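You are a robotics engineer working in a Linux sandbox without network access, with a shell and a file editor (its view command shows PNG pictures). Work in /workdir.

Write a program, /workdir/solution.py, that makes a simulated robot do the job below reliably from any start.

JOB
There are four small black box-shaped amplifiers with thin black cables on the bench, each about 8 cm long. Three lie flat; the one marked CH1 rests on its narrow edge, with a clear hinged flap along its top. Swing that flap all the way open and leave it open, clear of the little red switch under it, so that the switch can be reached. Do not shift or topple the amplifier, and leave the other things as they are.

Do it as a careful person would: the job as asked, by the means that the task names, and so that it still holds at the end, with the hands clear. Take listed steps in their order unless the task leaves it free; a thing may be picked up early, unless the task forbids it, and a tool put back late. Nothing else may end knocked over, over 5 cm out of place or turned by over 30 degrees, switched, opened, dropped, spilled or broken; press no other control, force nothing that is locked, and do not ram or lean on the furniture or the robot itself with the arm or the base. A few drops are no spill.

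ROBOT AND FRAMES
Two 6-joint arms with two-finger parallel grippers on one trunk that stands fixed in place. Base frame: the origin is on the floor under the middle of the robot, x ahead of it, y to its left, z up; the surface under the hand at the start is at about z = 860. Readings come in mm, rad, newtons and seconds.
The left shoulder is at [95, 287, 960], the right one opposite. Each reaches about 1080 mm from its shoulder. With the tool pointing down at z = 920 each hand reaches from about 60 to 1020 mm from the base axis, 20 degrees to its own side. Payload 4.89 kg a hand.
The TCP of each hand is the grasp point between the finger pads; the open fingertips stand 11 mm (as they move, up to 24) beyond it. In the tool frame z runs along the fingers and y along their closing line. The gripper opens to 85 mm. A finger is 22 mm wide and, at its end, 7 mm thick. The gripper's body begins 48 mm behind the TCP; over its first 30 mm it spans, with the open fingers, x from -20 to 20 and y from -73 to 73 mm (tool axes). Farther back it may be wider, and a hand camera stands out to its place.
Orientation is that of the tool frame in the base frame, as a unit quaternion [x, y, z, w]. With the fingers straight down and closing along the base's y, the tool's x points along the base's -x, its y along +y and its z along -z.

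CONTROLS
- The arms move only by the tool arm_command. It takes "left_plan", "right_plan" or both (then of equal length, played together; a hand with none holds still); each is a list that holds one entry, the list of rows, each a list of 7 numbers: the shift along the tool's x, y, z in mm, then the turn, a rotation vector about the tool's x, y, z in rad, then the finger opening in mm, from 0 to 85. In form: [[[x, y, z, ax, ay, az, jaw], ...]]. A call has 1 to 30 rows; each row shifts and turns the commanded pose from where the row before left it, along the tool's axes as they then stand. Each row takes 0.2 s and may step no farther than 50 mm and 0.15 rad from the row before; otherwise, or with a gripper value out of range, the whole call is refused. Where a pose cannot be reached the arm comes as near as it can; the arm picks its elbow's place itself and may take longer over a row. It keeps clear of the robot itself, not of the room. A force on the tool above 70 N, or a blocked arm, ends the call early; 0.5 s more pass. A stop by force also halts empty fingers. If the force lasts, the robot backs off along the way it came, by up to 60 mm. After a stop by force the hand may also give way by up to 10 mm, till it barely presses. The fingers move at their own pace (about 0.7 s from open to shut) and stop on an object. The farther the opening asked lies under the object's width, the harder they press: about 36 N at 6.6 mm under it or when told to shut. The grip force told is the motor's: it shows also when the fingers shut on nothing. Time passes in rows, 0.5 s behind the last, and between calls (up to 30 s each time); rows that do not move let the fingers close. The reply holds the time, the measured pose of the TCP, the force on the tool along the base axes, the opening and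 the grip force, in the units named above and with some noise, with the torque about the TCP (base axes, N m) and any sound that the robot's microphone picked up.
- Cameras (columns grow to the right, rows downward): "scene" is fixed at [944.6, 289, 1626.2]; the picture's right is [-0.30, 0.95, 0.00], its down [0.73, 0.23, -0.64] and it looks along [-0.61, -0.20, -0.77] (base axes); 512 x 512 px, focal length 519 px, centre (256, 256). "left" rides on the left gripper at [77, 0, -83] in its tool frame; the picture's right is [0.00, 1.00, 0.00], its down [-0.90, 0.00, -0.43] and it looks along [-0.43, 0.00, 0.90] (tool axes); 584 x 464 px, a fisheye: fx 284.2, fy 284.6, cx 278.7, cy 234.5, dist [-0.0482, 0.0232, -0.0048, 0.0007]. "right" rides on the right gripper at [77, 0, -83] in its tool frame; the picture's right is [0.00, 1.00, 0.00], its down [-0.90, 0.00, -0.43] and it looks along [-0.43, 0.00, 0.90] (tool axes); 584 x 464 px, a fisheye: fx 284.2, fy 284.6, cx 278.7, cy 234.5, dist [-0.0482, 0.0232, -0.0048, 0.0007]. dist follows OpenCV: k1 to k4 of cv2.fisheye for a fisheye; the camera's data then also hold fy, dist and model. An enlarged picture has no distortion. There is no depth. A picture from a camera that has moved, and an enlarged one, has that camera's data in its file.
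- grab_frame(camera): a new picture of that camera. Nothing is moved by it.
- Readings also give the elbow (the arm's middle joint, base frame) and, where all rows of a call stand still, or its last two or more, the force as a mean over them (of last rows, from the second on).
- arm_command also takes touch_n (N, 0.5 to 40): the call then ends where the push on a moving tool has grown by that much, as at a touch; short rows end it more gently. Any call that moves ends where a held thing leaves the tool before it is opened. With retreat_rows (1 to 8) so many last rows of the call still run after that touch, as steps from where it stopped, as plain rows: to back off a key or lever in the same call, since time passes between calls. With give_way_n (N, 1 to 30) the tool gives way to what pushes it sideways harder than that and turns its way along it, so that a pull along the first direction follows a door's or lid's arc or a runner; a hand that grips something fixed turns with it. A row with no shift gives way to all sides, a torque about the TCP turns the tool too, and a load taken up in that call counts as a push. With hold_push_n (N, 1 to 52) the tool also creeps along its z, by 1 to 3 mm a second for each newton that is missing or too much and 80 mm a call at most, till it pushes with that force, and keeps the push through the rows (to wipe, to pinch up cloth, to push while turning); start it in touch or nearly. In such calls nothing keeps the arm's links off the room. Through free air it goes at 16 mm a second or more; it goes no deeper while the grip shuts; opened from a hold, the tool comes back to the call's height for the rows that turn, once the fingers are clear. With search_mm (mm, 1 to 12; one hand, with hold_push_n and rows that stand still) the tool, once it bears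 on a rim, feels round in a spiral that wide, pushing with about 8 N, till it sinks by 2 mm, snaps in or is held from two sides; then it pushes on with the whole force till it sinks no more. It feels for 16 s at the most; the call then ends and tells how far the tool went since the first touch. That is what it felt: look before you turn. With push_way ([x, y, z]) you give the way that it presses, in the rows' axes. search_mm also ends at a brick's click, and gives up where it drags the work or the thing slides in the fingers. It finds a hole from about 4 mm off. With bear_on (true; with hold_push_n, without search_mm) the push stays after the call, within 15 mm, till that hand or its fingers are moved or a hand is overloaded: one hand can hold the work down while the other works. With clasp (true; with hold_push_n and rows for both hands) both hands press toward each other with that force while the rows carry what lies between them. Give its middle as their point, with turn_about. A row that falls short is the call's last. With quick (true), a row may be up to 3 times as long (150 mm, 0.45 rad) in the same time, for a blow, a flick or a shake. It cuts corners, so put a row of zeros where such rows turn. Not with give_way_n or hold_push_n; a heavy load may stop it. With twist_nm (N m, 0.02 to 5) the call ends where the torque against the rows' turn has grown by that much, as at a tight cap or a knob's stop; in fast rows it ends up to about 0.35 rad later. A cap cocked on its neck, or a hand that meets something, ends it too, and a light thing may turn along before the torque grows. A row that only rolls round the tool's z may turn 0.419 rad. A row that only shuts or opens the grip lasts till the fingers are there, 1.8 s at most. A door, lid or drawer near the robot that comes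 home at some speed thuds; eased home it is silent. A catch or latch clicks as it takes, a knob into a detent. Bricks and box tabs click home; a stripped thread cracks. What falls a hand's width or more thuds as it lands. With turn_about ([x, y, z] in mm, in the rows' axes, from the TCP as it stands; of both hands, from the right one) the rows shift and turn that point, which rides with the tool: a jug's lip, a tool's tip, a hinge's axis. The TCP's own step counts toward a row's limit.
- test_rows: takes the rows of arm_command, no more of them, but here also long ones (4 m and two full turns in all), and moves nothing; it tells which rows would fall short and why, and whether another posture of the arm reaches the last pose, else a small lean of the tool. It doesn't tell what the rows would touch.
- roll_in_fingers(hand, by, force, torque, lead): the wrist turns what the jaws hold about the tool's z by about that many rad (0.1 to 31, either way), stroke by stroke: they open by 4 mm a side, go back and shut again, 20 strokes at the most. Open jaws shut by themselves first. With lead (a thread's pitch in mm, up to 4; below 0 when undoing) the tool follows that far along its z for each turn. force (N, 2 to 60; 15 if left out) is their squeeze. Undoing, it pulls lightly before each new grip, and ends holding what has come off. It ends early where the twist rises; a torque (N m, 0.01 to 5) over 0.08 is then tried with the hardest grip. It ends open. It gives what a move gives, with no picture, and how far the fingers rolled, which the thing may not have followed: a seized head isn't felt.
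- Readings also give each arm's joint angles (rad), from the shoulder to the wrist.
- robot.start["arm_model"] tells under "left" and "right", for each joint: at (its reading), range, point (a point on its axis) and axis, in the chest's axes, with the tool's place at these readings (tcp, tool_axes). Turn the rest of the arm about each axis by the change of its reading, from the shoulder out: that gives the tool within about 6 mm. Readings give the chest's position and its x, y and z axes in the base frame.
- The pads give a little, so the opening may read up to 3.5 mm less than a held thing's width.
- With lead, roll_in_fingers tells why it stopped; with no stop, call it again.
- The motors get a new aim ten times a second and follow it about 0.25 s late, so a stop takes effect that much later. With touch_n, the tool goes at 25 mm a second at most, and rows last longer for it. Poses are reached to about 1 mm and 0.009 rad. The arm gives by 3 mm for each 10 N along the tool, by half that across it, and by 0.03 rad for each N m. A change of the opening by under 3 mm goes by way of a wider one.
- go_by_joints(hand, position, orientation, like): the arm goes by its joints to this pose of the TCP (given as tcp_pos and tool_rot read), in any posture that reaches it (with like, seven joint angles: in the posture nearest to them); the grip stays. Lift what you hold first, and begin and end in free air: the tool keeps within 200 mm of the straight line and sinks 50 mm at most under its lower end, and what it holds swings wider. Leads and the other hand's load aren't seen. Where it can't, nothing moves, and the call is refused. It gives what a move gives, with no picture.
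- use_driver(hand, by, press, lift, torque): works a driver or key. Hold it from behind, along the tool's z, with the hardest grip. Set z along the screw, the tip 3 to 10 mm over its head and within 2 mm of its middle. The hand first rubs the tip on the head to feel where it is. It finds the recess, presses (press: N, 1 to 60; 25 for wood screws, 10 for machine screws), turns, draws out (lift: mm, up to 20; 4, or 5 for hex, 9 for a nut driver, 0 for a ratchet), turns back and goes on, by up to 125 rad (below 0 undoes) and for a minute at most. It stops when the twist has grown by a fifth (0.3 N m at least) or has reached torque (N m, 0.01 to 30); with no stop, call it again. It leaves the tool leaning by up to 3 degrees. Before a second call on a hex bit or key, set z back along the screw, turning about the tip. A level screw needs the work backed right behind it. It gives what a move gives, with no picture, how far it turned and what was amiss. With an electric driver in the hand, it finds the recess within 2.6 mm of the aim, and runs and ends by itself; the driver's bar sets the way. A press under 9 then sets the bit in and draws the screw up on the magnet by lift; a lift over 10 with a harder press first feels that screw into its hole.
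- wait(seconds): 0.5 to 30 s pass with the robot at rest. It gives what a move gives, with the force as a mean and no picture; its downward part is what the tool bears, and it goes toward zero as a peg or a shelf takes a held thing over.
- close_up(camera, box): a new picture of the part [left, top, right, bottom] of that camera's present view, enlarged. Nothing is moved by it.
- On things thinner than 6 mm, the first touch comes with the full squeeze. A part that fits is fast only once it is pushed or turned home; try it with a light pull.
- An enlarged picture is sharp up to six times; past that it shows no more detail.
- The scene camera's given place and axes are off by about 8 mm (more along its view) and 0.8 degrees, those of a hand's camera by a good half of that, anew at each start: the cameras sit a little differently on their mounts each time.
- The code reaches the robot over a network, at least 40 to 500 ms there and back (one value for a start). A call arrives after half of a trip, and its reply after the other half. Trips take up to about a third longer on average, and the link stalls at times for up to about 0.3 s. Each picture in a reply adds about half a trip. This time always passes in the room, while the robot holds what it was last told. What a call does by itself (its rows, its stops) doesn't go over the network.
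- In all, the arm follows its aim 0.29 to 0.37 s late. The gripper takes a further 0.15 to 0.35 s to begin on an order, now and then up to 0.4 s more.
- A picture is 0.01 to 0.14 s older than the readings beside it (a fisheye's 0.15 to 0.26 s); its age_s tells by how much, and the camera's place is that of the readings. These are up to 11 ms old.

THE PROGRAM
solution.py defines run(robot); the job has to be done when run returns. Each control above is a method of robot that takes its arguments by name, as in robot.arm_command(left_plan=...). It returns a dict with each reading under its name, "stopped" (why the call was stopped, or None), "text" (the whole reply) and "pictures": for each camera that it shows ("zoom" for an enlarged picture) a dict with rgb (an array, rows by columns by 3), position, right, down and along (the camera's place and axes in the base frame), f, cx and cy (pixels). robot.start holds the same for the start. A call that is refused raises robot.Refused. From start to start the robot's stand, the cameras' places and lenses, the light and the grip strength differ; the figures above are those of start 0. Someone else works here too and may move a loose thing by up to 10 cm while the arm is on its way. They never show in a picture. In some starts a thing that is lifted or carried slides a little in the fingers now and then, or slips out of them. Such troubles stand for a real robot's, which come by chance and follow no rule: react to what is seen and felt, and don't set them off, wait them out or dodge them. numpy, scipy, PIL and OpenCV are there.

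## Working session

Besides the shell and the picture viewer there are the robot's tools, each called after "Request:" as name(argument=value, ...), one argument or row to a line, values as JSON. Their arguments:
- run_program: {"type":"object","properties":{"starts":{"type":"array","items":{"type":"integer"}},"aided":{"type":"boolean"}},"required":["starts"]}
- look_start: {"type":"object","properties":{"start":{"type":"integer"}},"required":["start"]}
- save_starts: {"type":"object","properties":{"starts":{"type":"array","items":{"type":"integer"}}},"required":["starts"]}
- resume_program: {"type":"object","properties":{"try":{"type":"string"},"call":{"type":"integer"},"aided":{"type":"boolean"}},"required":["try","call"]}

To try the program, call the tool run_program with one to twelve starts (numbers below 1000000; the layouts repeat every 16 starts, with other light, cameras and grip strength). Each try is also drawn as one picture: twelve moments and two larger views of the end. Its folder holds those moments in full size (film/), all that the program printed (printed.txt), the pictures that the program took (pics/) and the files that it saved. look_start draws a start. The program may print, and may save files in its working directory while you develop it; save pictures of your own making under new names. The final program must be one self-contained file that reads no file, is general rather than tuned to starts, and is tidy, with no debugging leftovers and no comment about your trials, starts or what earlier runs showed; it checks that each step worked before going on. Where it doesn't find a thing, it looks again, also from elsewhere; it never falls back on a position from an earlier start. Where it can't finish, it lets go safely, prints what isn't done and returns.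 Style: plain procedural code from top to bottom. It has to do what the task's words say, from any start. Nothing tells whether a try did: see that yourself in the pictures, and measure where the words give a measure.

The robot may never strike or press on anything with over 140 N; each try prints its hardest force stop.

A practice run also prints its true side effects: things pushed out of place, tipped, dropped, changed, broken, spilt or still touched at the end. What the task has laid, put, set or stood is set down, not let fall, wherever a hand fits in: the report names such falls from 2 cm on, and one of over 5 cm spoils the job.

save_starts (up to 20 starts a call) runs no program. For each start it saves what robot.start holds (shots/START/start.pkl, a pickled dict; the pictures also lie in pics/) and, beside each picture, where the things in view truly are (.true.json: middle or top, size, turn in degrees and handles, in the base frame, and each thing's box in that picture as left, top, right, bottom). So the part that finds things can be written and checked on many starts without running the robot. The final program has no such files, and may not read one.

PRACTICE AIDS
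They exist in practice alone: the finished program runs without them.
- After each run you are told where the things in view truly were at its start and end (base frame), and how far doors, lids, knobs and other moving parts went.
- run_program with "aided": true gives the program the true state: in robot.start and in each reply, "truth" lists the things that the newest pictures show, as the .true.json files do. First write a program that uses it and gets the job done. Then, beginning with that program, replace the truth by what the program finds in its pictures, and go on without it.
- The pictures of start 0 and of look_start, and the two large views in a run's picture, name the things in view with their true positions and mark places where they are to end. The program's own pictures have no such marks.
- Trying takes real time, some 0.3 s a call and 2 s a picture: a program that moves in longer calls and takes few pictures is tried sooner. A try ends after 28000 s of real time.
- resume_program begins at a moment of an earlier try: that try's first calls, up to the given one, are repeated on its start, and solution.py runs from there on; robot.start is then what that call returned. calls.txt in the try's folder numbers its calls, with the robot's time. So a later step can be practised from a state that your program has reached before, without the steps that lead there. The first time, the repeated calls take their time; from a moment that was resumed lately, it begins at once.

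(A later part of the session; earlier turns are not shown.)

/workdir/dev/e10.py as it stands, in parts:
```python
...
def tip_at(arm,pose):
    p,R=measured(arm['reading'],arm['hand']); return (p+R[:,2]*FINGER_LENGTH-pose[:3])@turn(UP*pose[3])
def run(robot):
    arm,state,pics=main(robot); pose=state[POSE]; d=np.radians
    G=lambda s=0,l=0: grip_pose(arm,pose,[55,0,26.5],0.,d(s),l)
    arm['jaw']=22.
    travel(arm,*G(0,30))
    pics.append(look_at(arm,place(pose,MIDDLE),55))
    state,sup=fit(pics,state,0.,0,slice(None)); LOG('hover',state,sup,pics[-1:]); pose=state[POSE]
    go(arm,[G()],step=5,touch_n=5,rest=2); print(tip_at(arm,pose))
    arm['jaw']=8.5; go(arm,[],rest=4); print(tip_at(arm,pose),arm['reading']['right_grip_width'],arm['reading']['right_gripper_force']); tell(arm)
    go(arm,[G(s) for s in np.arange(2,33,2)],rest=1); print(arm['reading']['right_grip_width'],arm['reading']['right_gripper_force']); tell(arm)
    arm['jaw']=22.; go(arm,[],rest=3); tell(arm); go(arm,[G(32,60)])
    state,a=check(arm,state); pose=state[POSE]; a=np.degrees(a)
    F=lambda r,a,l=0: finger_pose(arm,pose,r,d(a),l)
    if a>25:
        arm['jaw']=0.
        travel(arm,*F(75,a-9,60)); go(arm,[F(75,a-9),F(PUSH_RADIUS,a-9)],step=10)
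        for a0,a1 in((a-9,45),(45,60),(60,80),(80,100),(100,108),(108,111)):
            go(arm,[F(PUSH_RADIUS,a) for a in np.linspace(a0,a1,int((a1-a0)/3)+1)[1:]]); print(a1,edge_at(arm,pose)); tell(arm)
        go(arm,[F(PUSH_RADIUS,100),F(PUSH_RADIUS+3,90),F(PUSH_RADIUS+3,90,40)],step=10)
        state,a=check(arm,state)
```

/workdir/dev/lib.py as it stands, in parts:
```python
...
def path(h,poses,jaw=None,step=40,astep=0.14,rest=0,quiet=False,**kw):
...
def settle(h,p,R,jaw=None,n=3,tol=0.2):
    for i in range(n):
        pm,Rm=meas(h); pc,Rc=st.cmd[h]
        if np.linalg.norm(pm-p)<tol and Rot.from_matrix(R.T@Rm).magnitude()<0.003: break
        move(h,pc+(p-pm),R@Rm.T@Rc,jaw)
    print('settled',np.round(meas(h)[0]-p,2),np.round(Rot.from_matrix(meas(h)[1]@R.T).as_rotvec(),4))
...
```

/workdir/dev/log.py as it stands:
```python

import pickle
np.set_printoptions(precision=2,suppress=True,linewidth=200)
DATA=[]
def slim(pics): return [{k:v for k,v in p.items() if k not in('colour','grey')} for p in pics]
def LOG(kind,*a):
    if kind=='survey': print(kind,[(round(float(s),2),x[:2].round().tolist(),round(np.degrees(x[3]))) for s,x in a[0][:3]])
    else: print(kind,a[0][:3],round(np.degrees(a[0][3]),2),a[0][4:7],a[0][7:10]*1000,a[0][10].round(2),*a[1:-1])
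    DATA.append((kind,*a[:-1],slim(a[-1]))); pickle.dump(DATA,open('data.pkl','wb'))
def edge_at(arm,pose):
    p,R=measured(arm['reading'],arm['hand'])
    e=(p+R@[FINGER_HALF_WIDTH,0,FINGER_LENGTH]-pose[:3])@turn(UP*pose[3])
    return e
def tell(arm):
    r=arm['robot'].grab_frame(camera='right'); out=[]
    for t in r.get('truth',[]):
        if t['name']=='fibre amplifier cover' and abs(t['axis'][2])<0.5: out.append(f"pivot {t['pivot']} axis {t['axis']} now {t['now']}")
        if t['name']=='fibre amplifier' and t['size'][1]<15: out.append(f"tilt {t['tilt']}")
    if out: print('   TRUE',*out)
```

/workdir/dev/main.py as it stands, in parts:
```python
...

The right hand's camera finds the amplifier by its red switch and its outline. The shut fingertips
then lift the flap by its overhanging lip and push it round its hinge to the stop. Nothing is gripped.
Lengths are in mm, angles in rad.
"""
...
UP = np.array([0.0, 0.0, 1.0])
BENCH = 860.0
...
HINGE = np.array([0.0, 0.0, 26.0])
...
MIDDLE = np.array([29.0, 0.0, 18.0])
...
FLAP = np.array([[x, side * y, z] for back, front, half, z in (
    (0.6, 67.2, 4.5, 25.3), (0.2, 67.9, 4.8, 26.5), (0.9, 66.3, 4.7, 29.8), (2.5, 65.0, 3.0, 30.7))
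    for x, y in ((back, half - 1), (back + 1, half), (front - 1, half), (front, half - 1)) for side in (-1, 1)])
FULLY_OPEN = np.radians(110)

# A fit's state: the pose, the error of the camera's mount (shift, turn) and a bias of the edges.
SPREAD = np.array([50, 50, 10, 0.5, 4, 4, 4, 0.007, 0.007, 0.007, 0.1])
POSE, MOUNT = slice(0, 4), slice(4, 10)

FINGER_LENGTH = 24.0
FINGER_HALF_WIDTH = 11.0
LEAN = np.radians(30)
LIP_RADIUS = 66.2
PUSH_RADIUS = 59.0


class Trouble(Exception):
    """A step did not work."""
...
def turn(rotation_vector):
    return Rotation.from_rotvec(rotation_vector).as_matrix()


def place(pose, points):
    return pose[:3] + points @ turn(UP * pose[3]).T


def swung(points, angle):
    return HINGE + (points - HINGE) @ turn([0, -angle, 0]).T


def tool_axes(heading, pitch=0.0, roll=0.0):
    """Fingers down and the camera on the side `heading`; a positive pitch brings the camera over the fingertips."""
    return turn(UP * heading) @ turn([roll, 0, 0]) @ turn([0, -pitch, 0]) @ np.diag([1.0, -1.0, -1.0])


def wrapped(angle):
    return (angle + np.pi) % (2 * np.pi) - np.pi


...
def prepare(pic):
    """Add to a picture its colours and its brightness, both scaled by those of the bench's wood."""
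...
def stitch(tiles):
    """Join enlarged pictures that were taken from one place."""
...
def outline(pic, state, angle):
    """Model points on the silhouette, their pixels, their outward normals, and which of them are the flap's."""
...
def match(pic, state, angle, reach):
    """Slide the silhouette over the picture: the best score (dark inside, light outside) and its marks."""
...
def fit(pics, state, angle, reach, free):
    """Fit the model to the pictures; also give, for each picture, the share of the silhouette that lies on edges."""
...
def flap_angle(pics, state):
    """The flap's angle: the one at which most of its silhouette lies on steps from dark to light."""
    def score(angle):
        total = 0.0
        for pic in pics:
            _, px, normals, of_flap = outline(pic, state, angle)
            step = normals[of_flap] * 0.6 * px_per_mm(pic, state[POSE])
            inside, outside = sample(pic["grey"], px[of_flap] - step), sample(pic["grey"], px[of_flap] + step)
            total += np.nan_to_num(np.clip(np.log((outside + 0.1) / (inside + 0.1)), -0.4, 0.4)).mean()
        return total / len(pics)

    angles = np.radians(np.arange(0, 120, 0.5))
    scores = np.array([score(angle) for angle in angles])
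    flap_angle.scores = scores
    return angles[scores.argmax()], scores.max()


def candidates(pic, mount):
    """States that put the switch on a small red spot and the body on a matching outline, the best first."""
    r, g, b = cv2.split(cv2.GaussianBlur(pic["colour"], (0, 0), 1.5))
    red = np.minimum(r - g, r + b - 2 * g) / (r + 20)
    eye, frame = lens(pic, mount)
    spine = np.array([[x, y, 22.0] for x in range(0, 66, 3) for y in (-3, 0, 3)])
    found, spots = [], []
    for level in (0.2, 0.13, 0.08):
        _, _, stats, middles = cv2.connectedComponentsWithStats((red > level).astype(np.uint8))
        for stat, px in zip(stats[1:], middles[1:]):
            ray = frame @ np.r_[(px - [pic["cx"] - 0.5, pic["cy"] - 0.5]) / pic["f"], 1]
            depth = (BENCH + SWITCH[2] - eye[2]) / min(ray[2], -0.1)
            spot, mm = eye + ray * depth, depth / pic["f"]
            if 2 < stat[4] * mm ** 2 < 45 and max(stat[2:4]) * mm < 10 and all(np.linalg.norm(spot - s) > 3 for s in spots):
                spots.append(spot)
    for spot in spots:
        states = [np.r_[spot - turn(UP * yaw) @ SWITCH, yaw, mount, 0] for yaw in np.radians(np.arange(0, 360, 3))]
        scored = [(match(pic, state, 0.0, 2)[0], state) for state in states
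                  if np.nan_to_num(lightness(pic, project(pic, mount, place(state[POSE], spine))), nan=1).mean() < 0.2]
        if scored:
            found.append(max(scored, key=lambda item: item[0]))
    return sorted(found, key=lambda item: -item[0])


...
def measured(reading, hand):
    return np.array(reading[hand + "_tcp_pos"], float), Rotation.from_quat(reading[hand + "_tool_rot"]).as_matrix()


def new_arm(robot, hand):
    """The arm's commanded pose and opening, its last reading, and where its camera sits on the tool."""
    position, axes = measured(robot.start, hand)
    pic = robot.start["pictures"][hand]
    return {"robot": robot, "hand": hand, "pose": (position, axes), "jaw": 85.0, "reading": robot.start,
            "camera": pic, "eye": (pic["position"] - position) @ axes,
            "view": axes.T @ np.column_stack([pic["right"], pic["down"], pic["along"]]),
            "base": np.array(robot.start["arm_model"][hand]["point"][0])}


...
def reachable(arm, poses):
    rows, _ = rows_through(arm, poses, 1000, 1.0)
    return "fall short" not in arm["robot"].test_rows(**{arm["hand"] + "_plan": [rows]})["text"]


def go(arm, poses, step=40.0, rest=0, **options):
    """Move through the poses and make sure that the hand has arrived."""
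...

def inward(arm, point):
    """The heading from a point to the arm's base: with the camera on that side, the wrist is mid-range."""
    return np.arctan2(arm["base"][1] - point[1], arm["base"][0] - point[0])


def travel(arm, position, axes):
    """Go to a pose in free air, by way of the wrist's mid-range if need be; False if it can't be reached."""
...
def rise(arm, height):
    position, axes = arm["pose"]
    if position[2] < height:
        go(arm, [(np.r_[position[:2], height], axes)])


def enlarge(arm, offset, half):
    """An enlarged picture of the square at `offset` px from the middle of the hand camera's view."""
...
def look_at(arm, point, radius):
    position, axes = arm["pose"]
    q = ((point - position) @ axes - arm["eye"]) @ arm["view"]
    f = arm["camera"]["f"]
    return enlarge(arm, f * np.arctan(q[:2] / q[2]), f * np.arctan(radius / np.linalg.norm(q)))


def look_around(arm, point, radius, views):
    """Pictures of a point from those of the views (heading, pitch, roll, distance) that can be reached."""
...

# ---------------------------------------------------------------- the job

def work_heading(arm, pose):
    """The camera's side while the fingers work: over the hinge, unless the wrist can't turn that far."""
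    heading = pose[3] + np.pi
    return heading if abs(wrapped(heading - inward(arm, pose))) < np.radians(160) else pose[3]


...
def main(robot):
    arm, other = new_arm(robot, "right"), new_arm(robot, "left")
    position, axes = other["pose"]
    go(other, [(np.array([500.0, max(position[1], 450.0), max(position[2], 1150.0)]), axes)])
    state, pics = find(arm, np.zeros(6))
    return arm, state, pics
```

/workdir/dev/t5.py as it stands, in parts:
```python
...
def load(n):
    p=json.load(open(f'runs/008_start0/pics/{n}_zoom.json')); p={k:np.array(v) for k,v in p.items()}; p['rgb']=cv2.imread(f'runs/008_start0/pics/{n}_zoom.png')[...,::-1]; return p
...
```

View /workdir/pics/m.png

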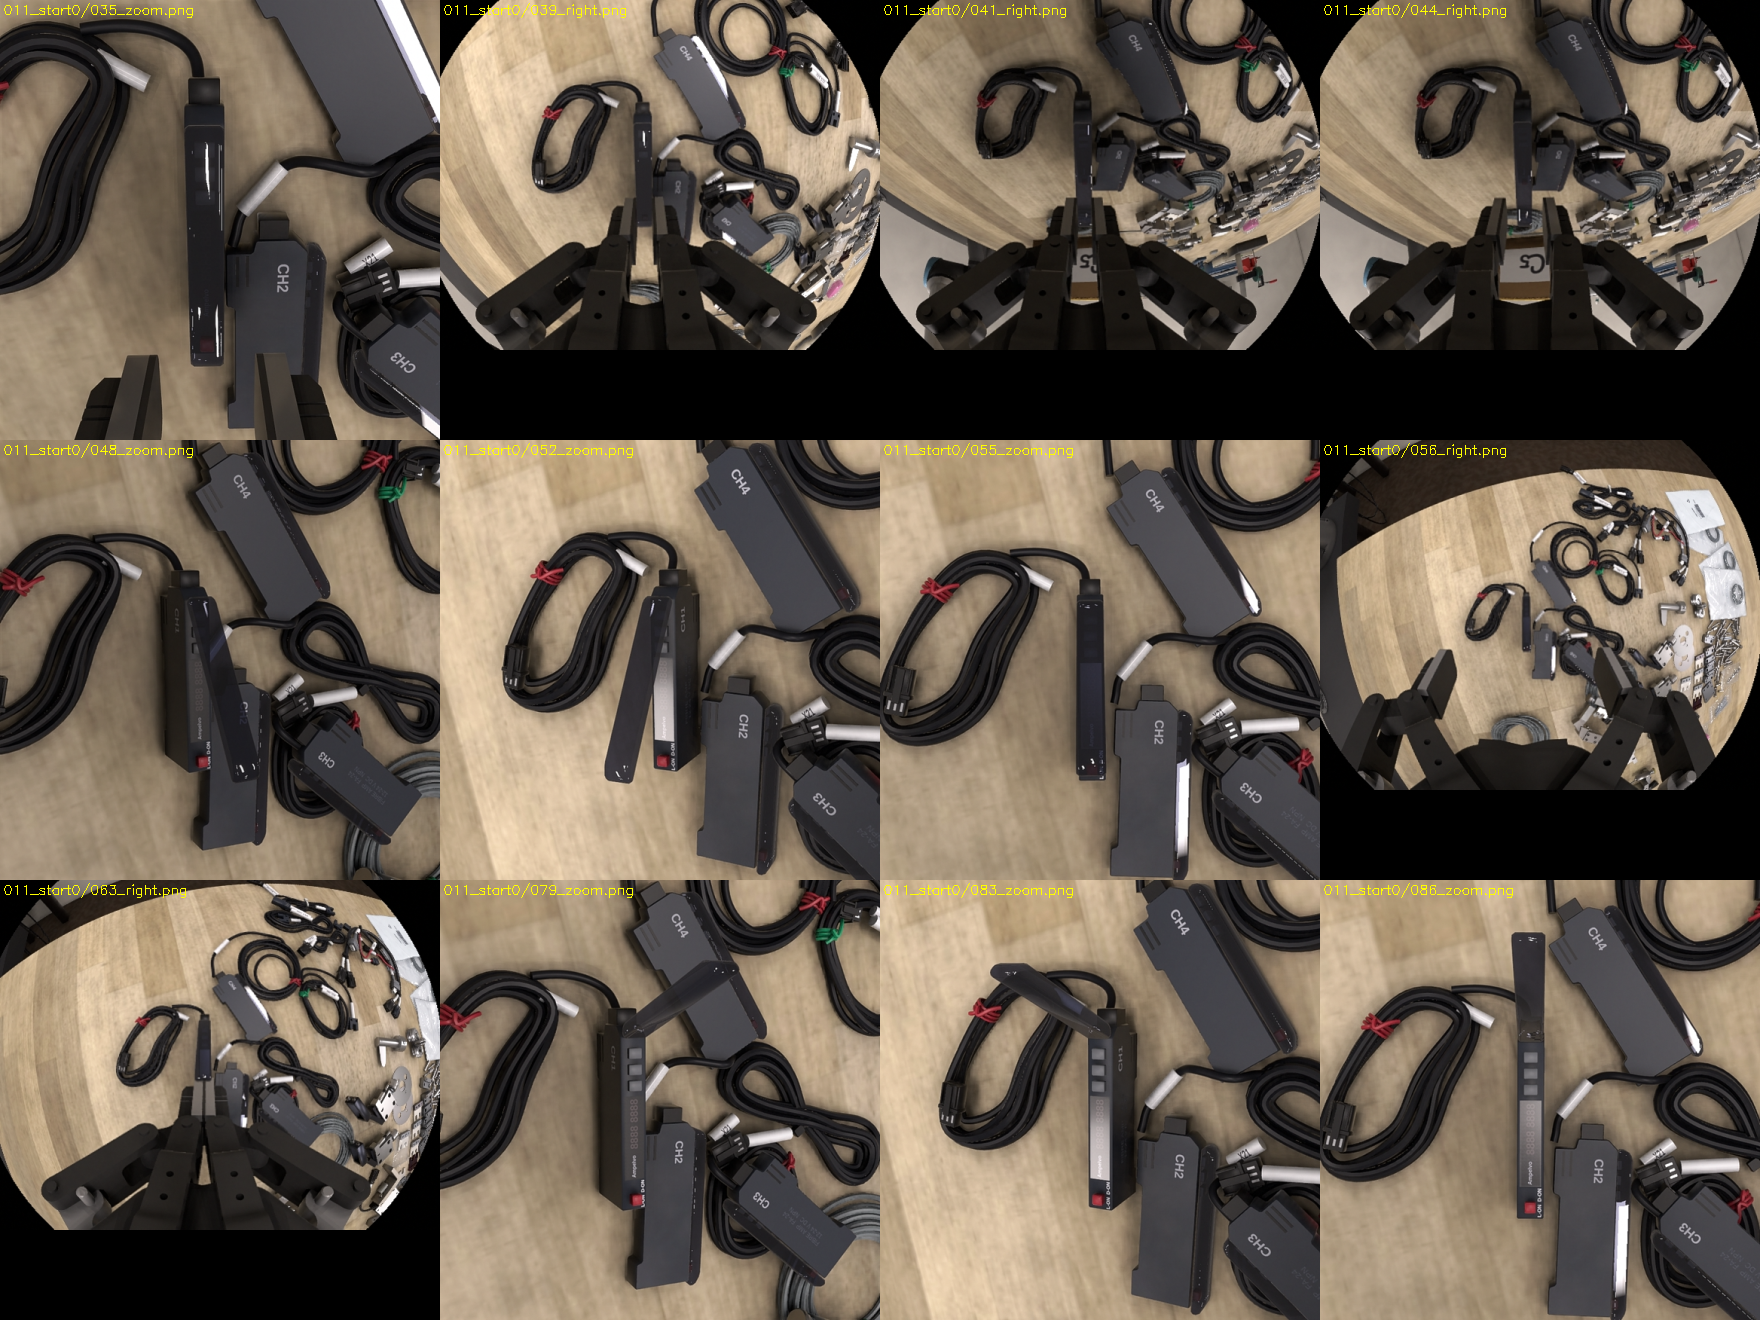

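```bash
cd /workdir; python3 - <<'E'
s=open('/workdir/dev/log.py').read()
s=s.replace('''    if out: print''','''        if t['name']=='fibre amplifier' and abs(t['yaw']-75)<15 and t['size'][1]>15: out.append(f"CH2 {t['centre']} {t['yaw']}")
    if out: print''')
open('/workdir/dev/log.py','w').write(s)
s=open('/workdir/dev/e10.py').read()
i=s.index("    go(arm,[G()],step=5")
s=s[:i]+'''    def say(k):
        r=arm['reading']; print(k,tip_at(arm,pose),r['right_grip_width'],r['right_gripper_force'],r['right_contact_force'],r['right_moment'],r.get('sound'),[l for l in r['text'].split('\\n') if 'sound' in l or 'hear' in l]); tell(arm)
    say('hover'); go(arm,[G()],step=5,touch_n=5,rest=2); say('down')
    arm['jaw']=8.5; go(arm,[],rest=4); say('shut'); go(arm,[],rest=4); say('shut')
    for a in range(0,32,4):
        go(arm,[G(a+2),G(a+4)],rest=2); say(a+4)
    arm['jaw']=22.; go(arm,[],rest=3); say('open'); go(arm,[G(32,60)]); say('up')
'''
open('/workdir/dev/e11.py','w').write(s)
E
cat dev/main.py dev/log.py dev/e11.py > solution.py
```

```text
(no output)
```

Request:
run_program(
  starts=[0],
  aided=true,
)

```text
start 0: the program ran to its end; ended at 53 s after 57 calls; force stops 0; side effects: none; picture: runs/012_start0/film.png
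truly, at the start (base frame, mm): fibre amplifier cover middle [567.0, 66.0, 888.0], turned to -0.0 degrees (shut 0.0, open 110.0); carton lid middle [477.0, -312.0, 972.0], turned to -0.0 degrees (shut 0.0, open 175.0); slot sensor plug middle [705.0, 286.0, 864.0], turned -55.0 degrees; angled pick head middle [626.0, -94.0, 871.0], turned 49.0 degrees; grey cable coil middle [509.0, -98.0, 867.0], turned -10.0 degrees; grey sensor lead middle [570.0, -170.0, 866.0]; angled pick head plunger middle [636.0, -143.0, 873.0], slid to -0.0 (shut 0.0, open 5.0); sprung pick pad middle [628.0, -57.0, 875.0], slid to -0.0 (shut 0.0, open 3.0); black sensor lead middle [729.0, 254.0, 867.0]; grey sensor lead middle [664.0, -102.0, 870.0]; side pick head plunger middle [638.0, -216.0, 872.0], slid to -0.0 (shut 0.0, open 5.0); sprung pick pad middle [685.0, -138.0, 876.0], slid to -0.0 (shut 0.0, open 3.0); fibre amplifier cover middle [622.0, -13.0, 874.0], turned to 0.0 degrees (shut 0.0, open 110.0); side pick head middle [675.0, -178.0, 871.0], turned -89.0 degrees; parts carton middle [475.0, -312.0, 916.0], turned 91.0 degrees; fibre amplifier middle [631.0, 1.0, 876.0], turned 124.0 degrees
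truly, at the end (base frame, mm): fibre amplifier cover middle [569.0, 72.0, 906.0], turned to 31.4 degrees (shut 0.0, open 110.0); fibre amplifier middle [570.0, 73.0, 873.0], turned 75.0 degrees; black sensor lead middle [604.0, 30.0, 874.0]; black sensor lead middle [578.0, 65.0, 864.0]; black sensor lead middle [611.0, 76.0, 868.0]; cable marker sleeve middle [587.0, 74.0, 863.0], turned 36.0 degrees; fibre amplifier middle [578.0, 27.0, 865.0], turned 71.0 degrees; black sensor lead middle [568.0, 121.0, 867.0]; black cable coil middle [520.0, 95.0, 870.0], turned 48.0 degrees; fibre amplifier cover middle [591.0, 17.0, 865.0], turned to 0.0 degrees (shut 0.0, open 110.0); fibre amplifier middle [612.0, 112.0, 866.0], turned 108.0 degrees; fibre amplifier cover middle [629.0, 112.0, 868.0], turned to -0.0 degrees (shut 0.0, open 110.0); black cable coil middle [624.0, 14.0, 867.0], turned -97.0 degrees; fibre amplifier middle [632.0, 1.0, 876.0], turned 124.0 degrees; fibre amplifier cover middle [622.0, -13.0, 874.0], turned to 0.0 degrees (shut 0.0, open 110.0); black cable hank middle [660.0, 34.0, 865.0], turned -48.0 degrees
truly, parts that move: fibre amplifier cover turns from 0 (shut) to 110 (open) degrees: -0 at the start, -0 to 19.6 on the way, 19.6 at the end; carton lid turns from 0 (shut) to 175 (open) degrees: -0 at the start, -0 to -0 on the way, -0 at the end; angled pick head plunger slides from 0 (shut) to 5 (open) mm: -0 at the start, -0 to -0 on the way, -0 at the end; sprung pick pad slides from 0 (shut) to 3 (open) mm: -0 at the start, -0 to -0 on the way, -0 at the end; side pick head plunger slides from 0 (shut) to 5 (open) mm: -0 at the start, -0 to -0 on the way, -0 at the end; fibre amplifier cover turns from 0 (shut) to 110 (open) degrees: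 0 at the start, 0 to 0 on the way, 0 at the end; fibre amplifier cover turns from 0 (shut) to 110 (open) degrees: 0 at the start, 0 to 0 on the way, 0 at the end; fibre amplifier cover turns from 0 (shut) to 110 (open) degrees: -0 at the start, -0 to -0 on the way, -0 at the end
2] [0.0, 0.01, 0.01] None []
   TRUE pivot [576.0, 99.0, 886.0] axis [-0.97, 0.26, 0.0] now -0.0 tilt 0 CH2 [577.0, 29.0, 865.0] 76.0
down [54.95  0.14 26.68] 22.4 0.0 [0.2, -0.1, 0.4] [0.01, -0.01, 0.0] None []
   TRUE pivot [576.0, 99.0, 886.0] axis [-0.97, 0.26, 0.0] now -0.0 tilt 0 CH2 [577.0, 29.0, 865.0] 76.0
shut [54.95  0.14 26.68] 9.8 2.4 [0.2, -0.3, -0.2] [-0.01, 0.0, 0.0] None []
   TRUE pivot [576.0, 99.0, 886.0] axis [-0.97, 0.25, 0.02] now 0.0 tilt 1 CH2 [577.0, 29.0, 865.0] 76.0
shut [54.95  0.14 26.68] 9.8 2.1 [0.6, 0.4, 0.1] [0.02, -0.01, -0.02] None []
   TRUE pivot [576.0, 99.0, 886.0] axis [-0.97, 0.25, 0.02] now 0.0 tilt 1 CH2 [577.0, 29.0, 865.0] 76.0
4 [54.29  0.26 30.64] 9.8 2.7 [0.1, -0.1, 0.2] [-0.01, 0.0, -0.01] None []
   TRUE pivot [576.0, 100.0, 887.0] axis [-0.97, 0.25, 0.02] now 1.7 tilt 2 CH2 [577.0, 29.0, 865.0] 76.0
8 [54.5  -0.21 34.2 ] 9.8 2.2 [-0.5, 0.0, -0.3] [-0.02, 0.01, -0.01] None []
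   TRUE pivot [576.0, 99.0, 886.0] axis [-0.97, 0.25, 0.01] now 1.9 tilt 5 CH2 [577.0, 29.0, 865.0] 76.0
12 [53.69 -0.26 38.01] 9.8 2.4 [-0.1, 0.5, 0.4] [0.0, -0.03, 0.0] None []
   TRUE pivot [576.0, 99.0, 886.0] axis [-0.97, 0.25, 0.01] now 11.9 tilt 1 CH2 [578.0, 27.0, 865.0] 71.0
16 [53.17 -0.02 41.82] 9.8 2.1 [0.9, -0.5, 0.4] [-0.02, 0.0, 0.0] None []
   TRUE pivot [575.0, 99.0, 886.0] axis [-0.97, 0.25, 0.01] now 15.7 tilt 1 CH2 [578.0, 27.0, 865.0] 71.0
20 [52.52  0.11 45.32] 9.8 2.5 [0.7, 0.3, 0.2] [-0.01, 0.01, -0.02] None []
   TRUE pivot [576.0, 99.0, 886.0] axis [-0.97, 0.24, 0.01] now 19.6 tilt 1 CH2 [578.0, 27.0, 865.0] 71.0
24 [49.73  0.07 48.27] 9.8 2.8 [0.1, 0.4, 1.1] [0.03, 0.02, -0.02] None []
   TRUE pivot [576.0, 100.0, 886.0] axis [-0.97, 0.24, 0.0] now 23.2 tilt 0 CH2 [578.0, 27.0, 865.0] 71.0
28 [48.05 -0.08 52.59] 9.8 2.5 [-0.2, 0.5, 0.0] [0.01, -0.01, 0.01] None []
   TRUE pivot [576.0, 100.0, 887.0] axis [-0.97, 0.24, 0.0] now 27.7 tilt 1 CH2 [578.0, 27.0, 865.0] 71.0
32 [46.76  0.5  55.52] 9.8 2.6 [0.5, -0.3, 0.9] [-0.03, -0.02, 0.0] None []
   TRUE pivot [576.0, 99.0, 887.0] axis [-0.97, 0.25, 0.0] now 31.4 tilt 0 CH2 [578.0, 27.0, 865.0] 71.0
open [46.76  0.5  55.52] 22.2 0.1 [-0.2, 0.9, 0.1] [-0.01, -0.03, -0.05] None []
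   TRUE pivot [577.0, 100.0, 887.0] axis [-0.97, 0.25, 0.0] now 31.4 tilt 1 CH2 [578.0, 27.0, 865.0] 71.0
up [ 45.27   0.44 115.49] 22.2 0.1 [0.5, 0.2, 0.7] [0.0, 0.0, 0.01] None []
   TRUE pivot [577.0, 100.0, 887.0] axis [-0.97, 0.25, 0.0] now 31.4 tilt 1 CH2 [578.0, 27.0, 865.0] 71.0
```

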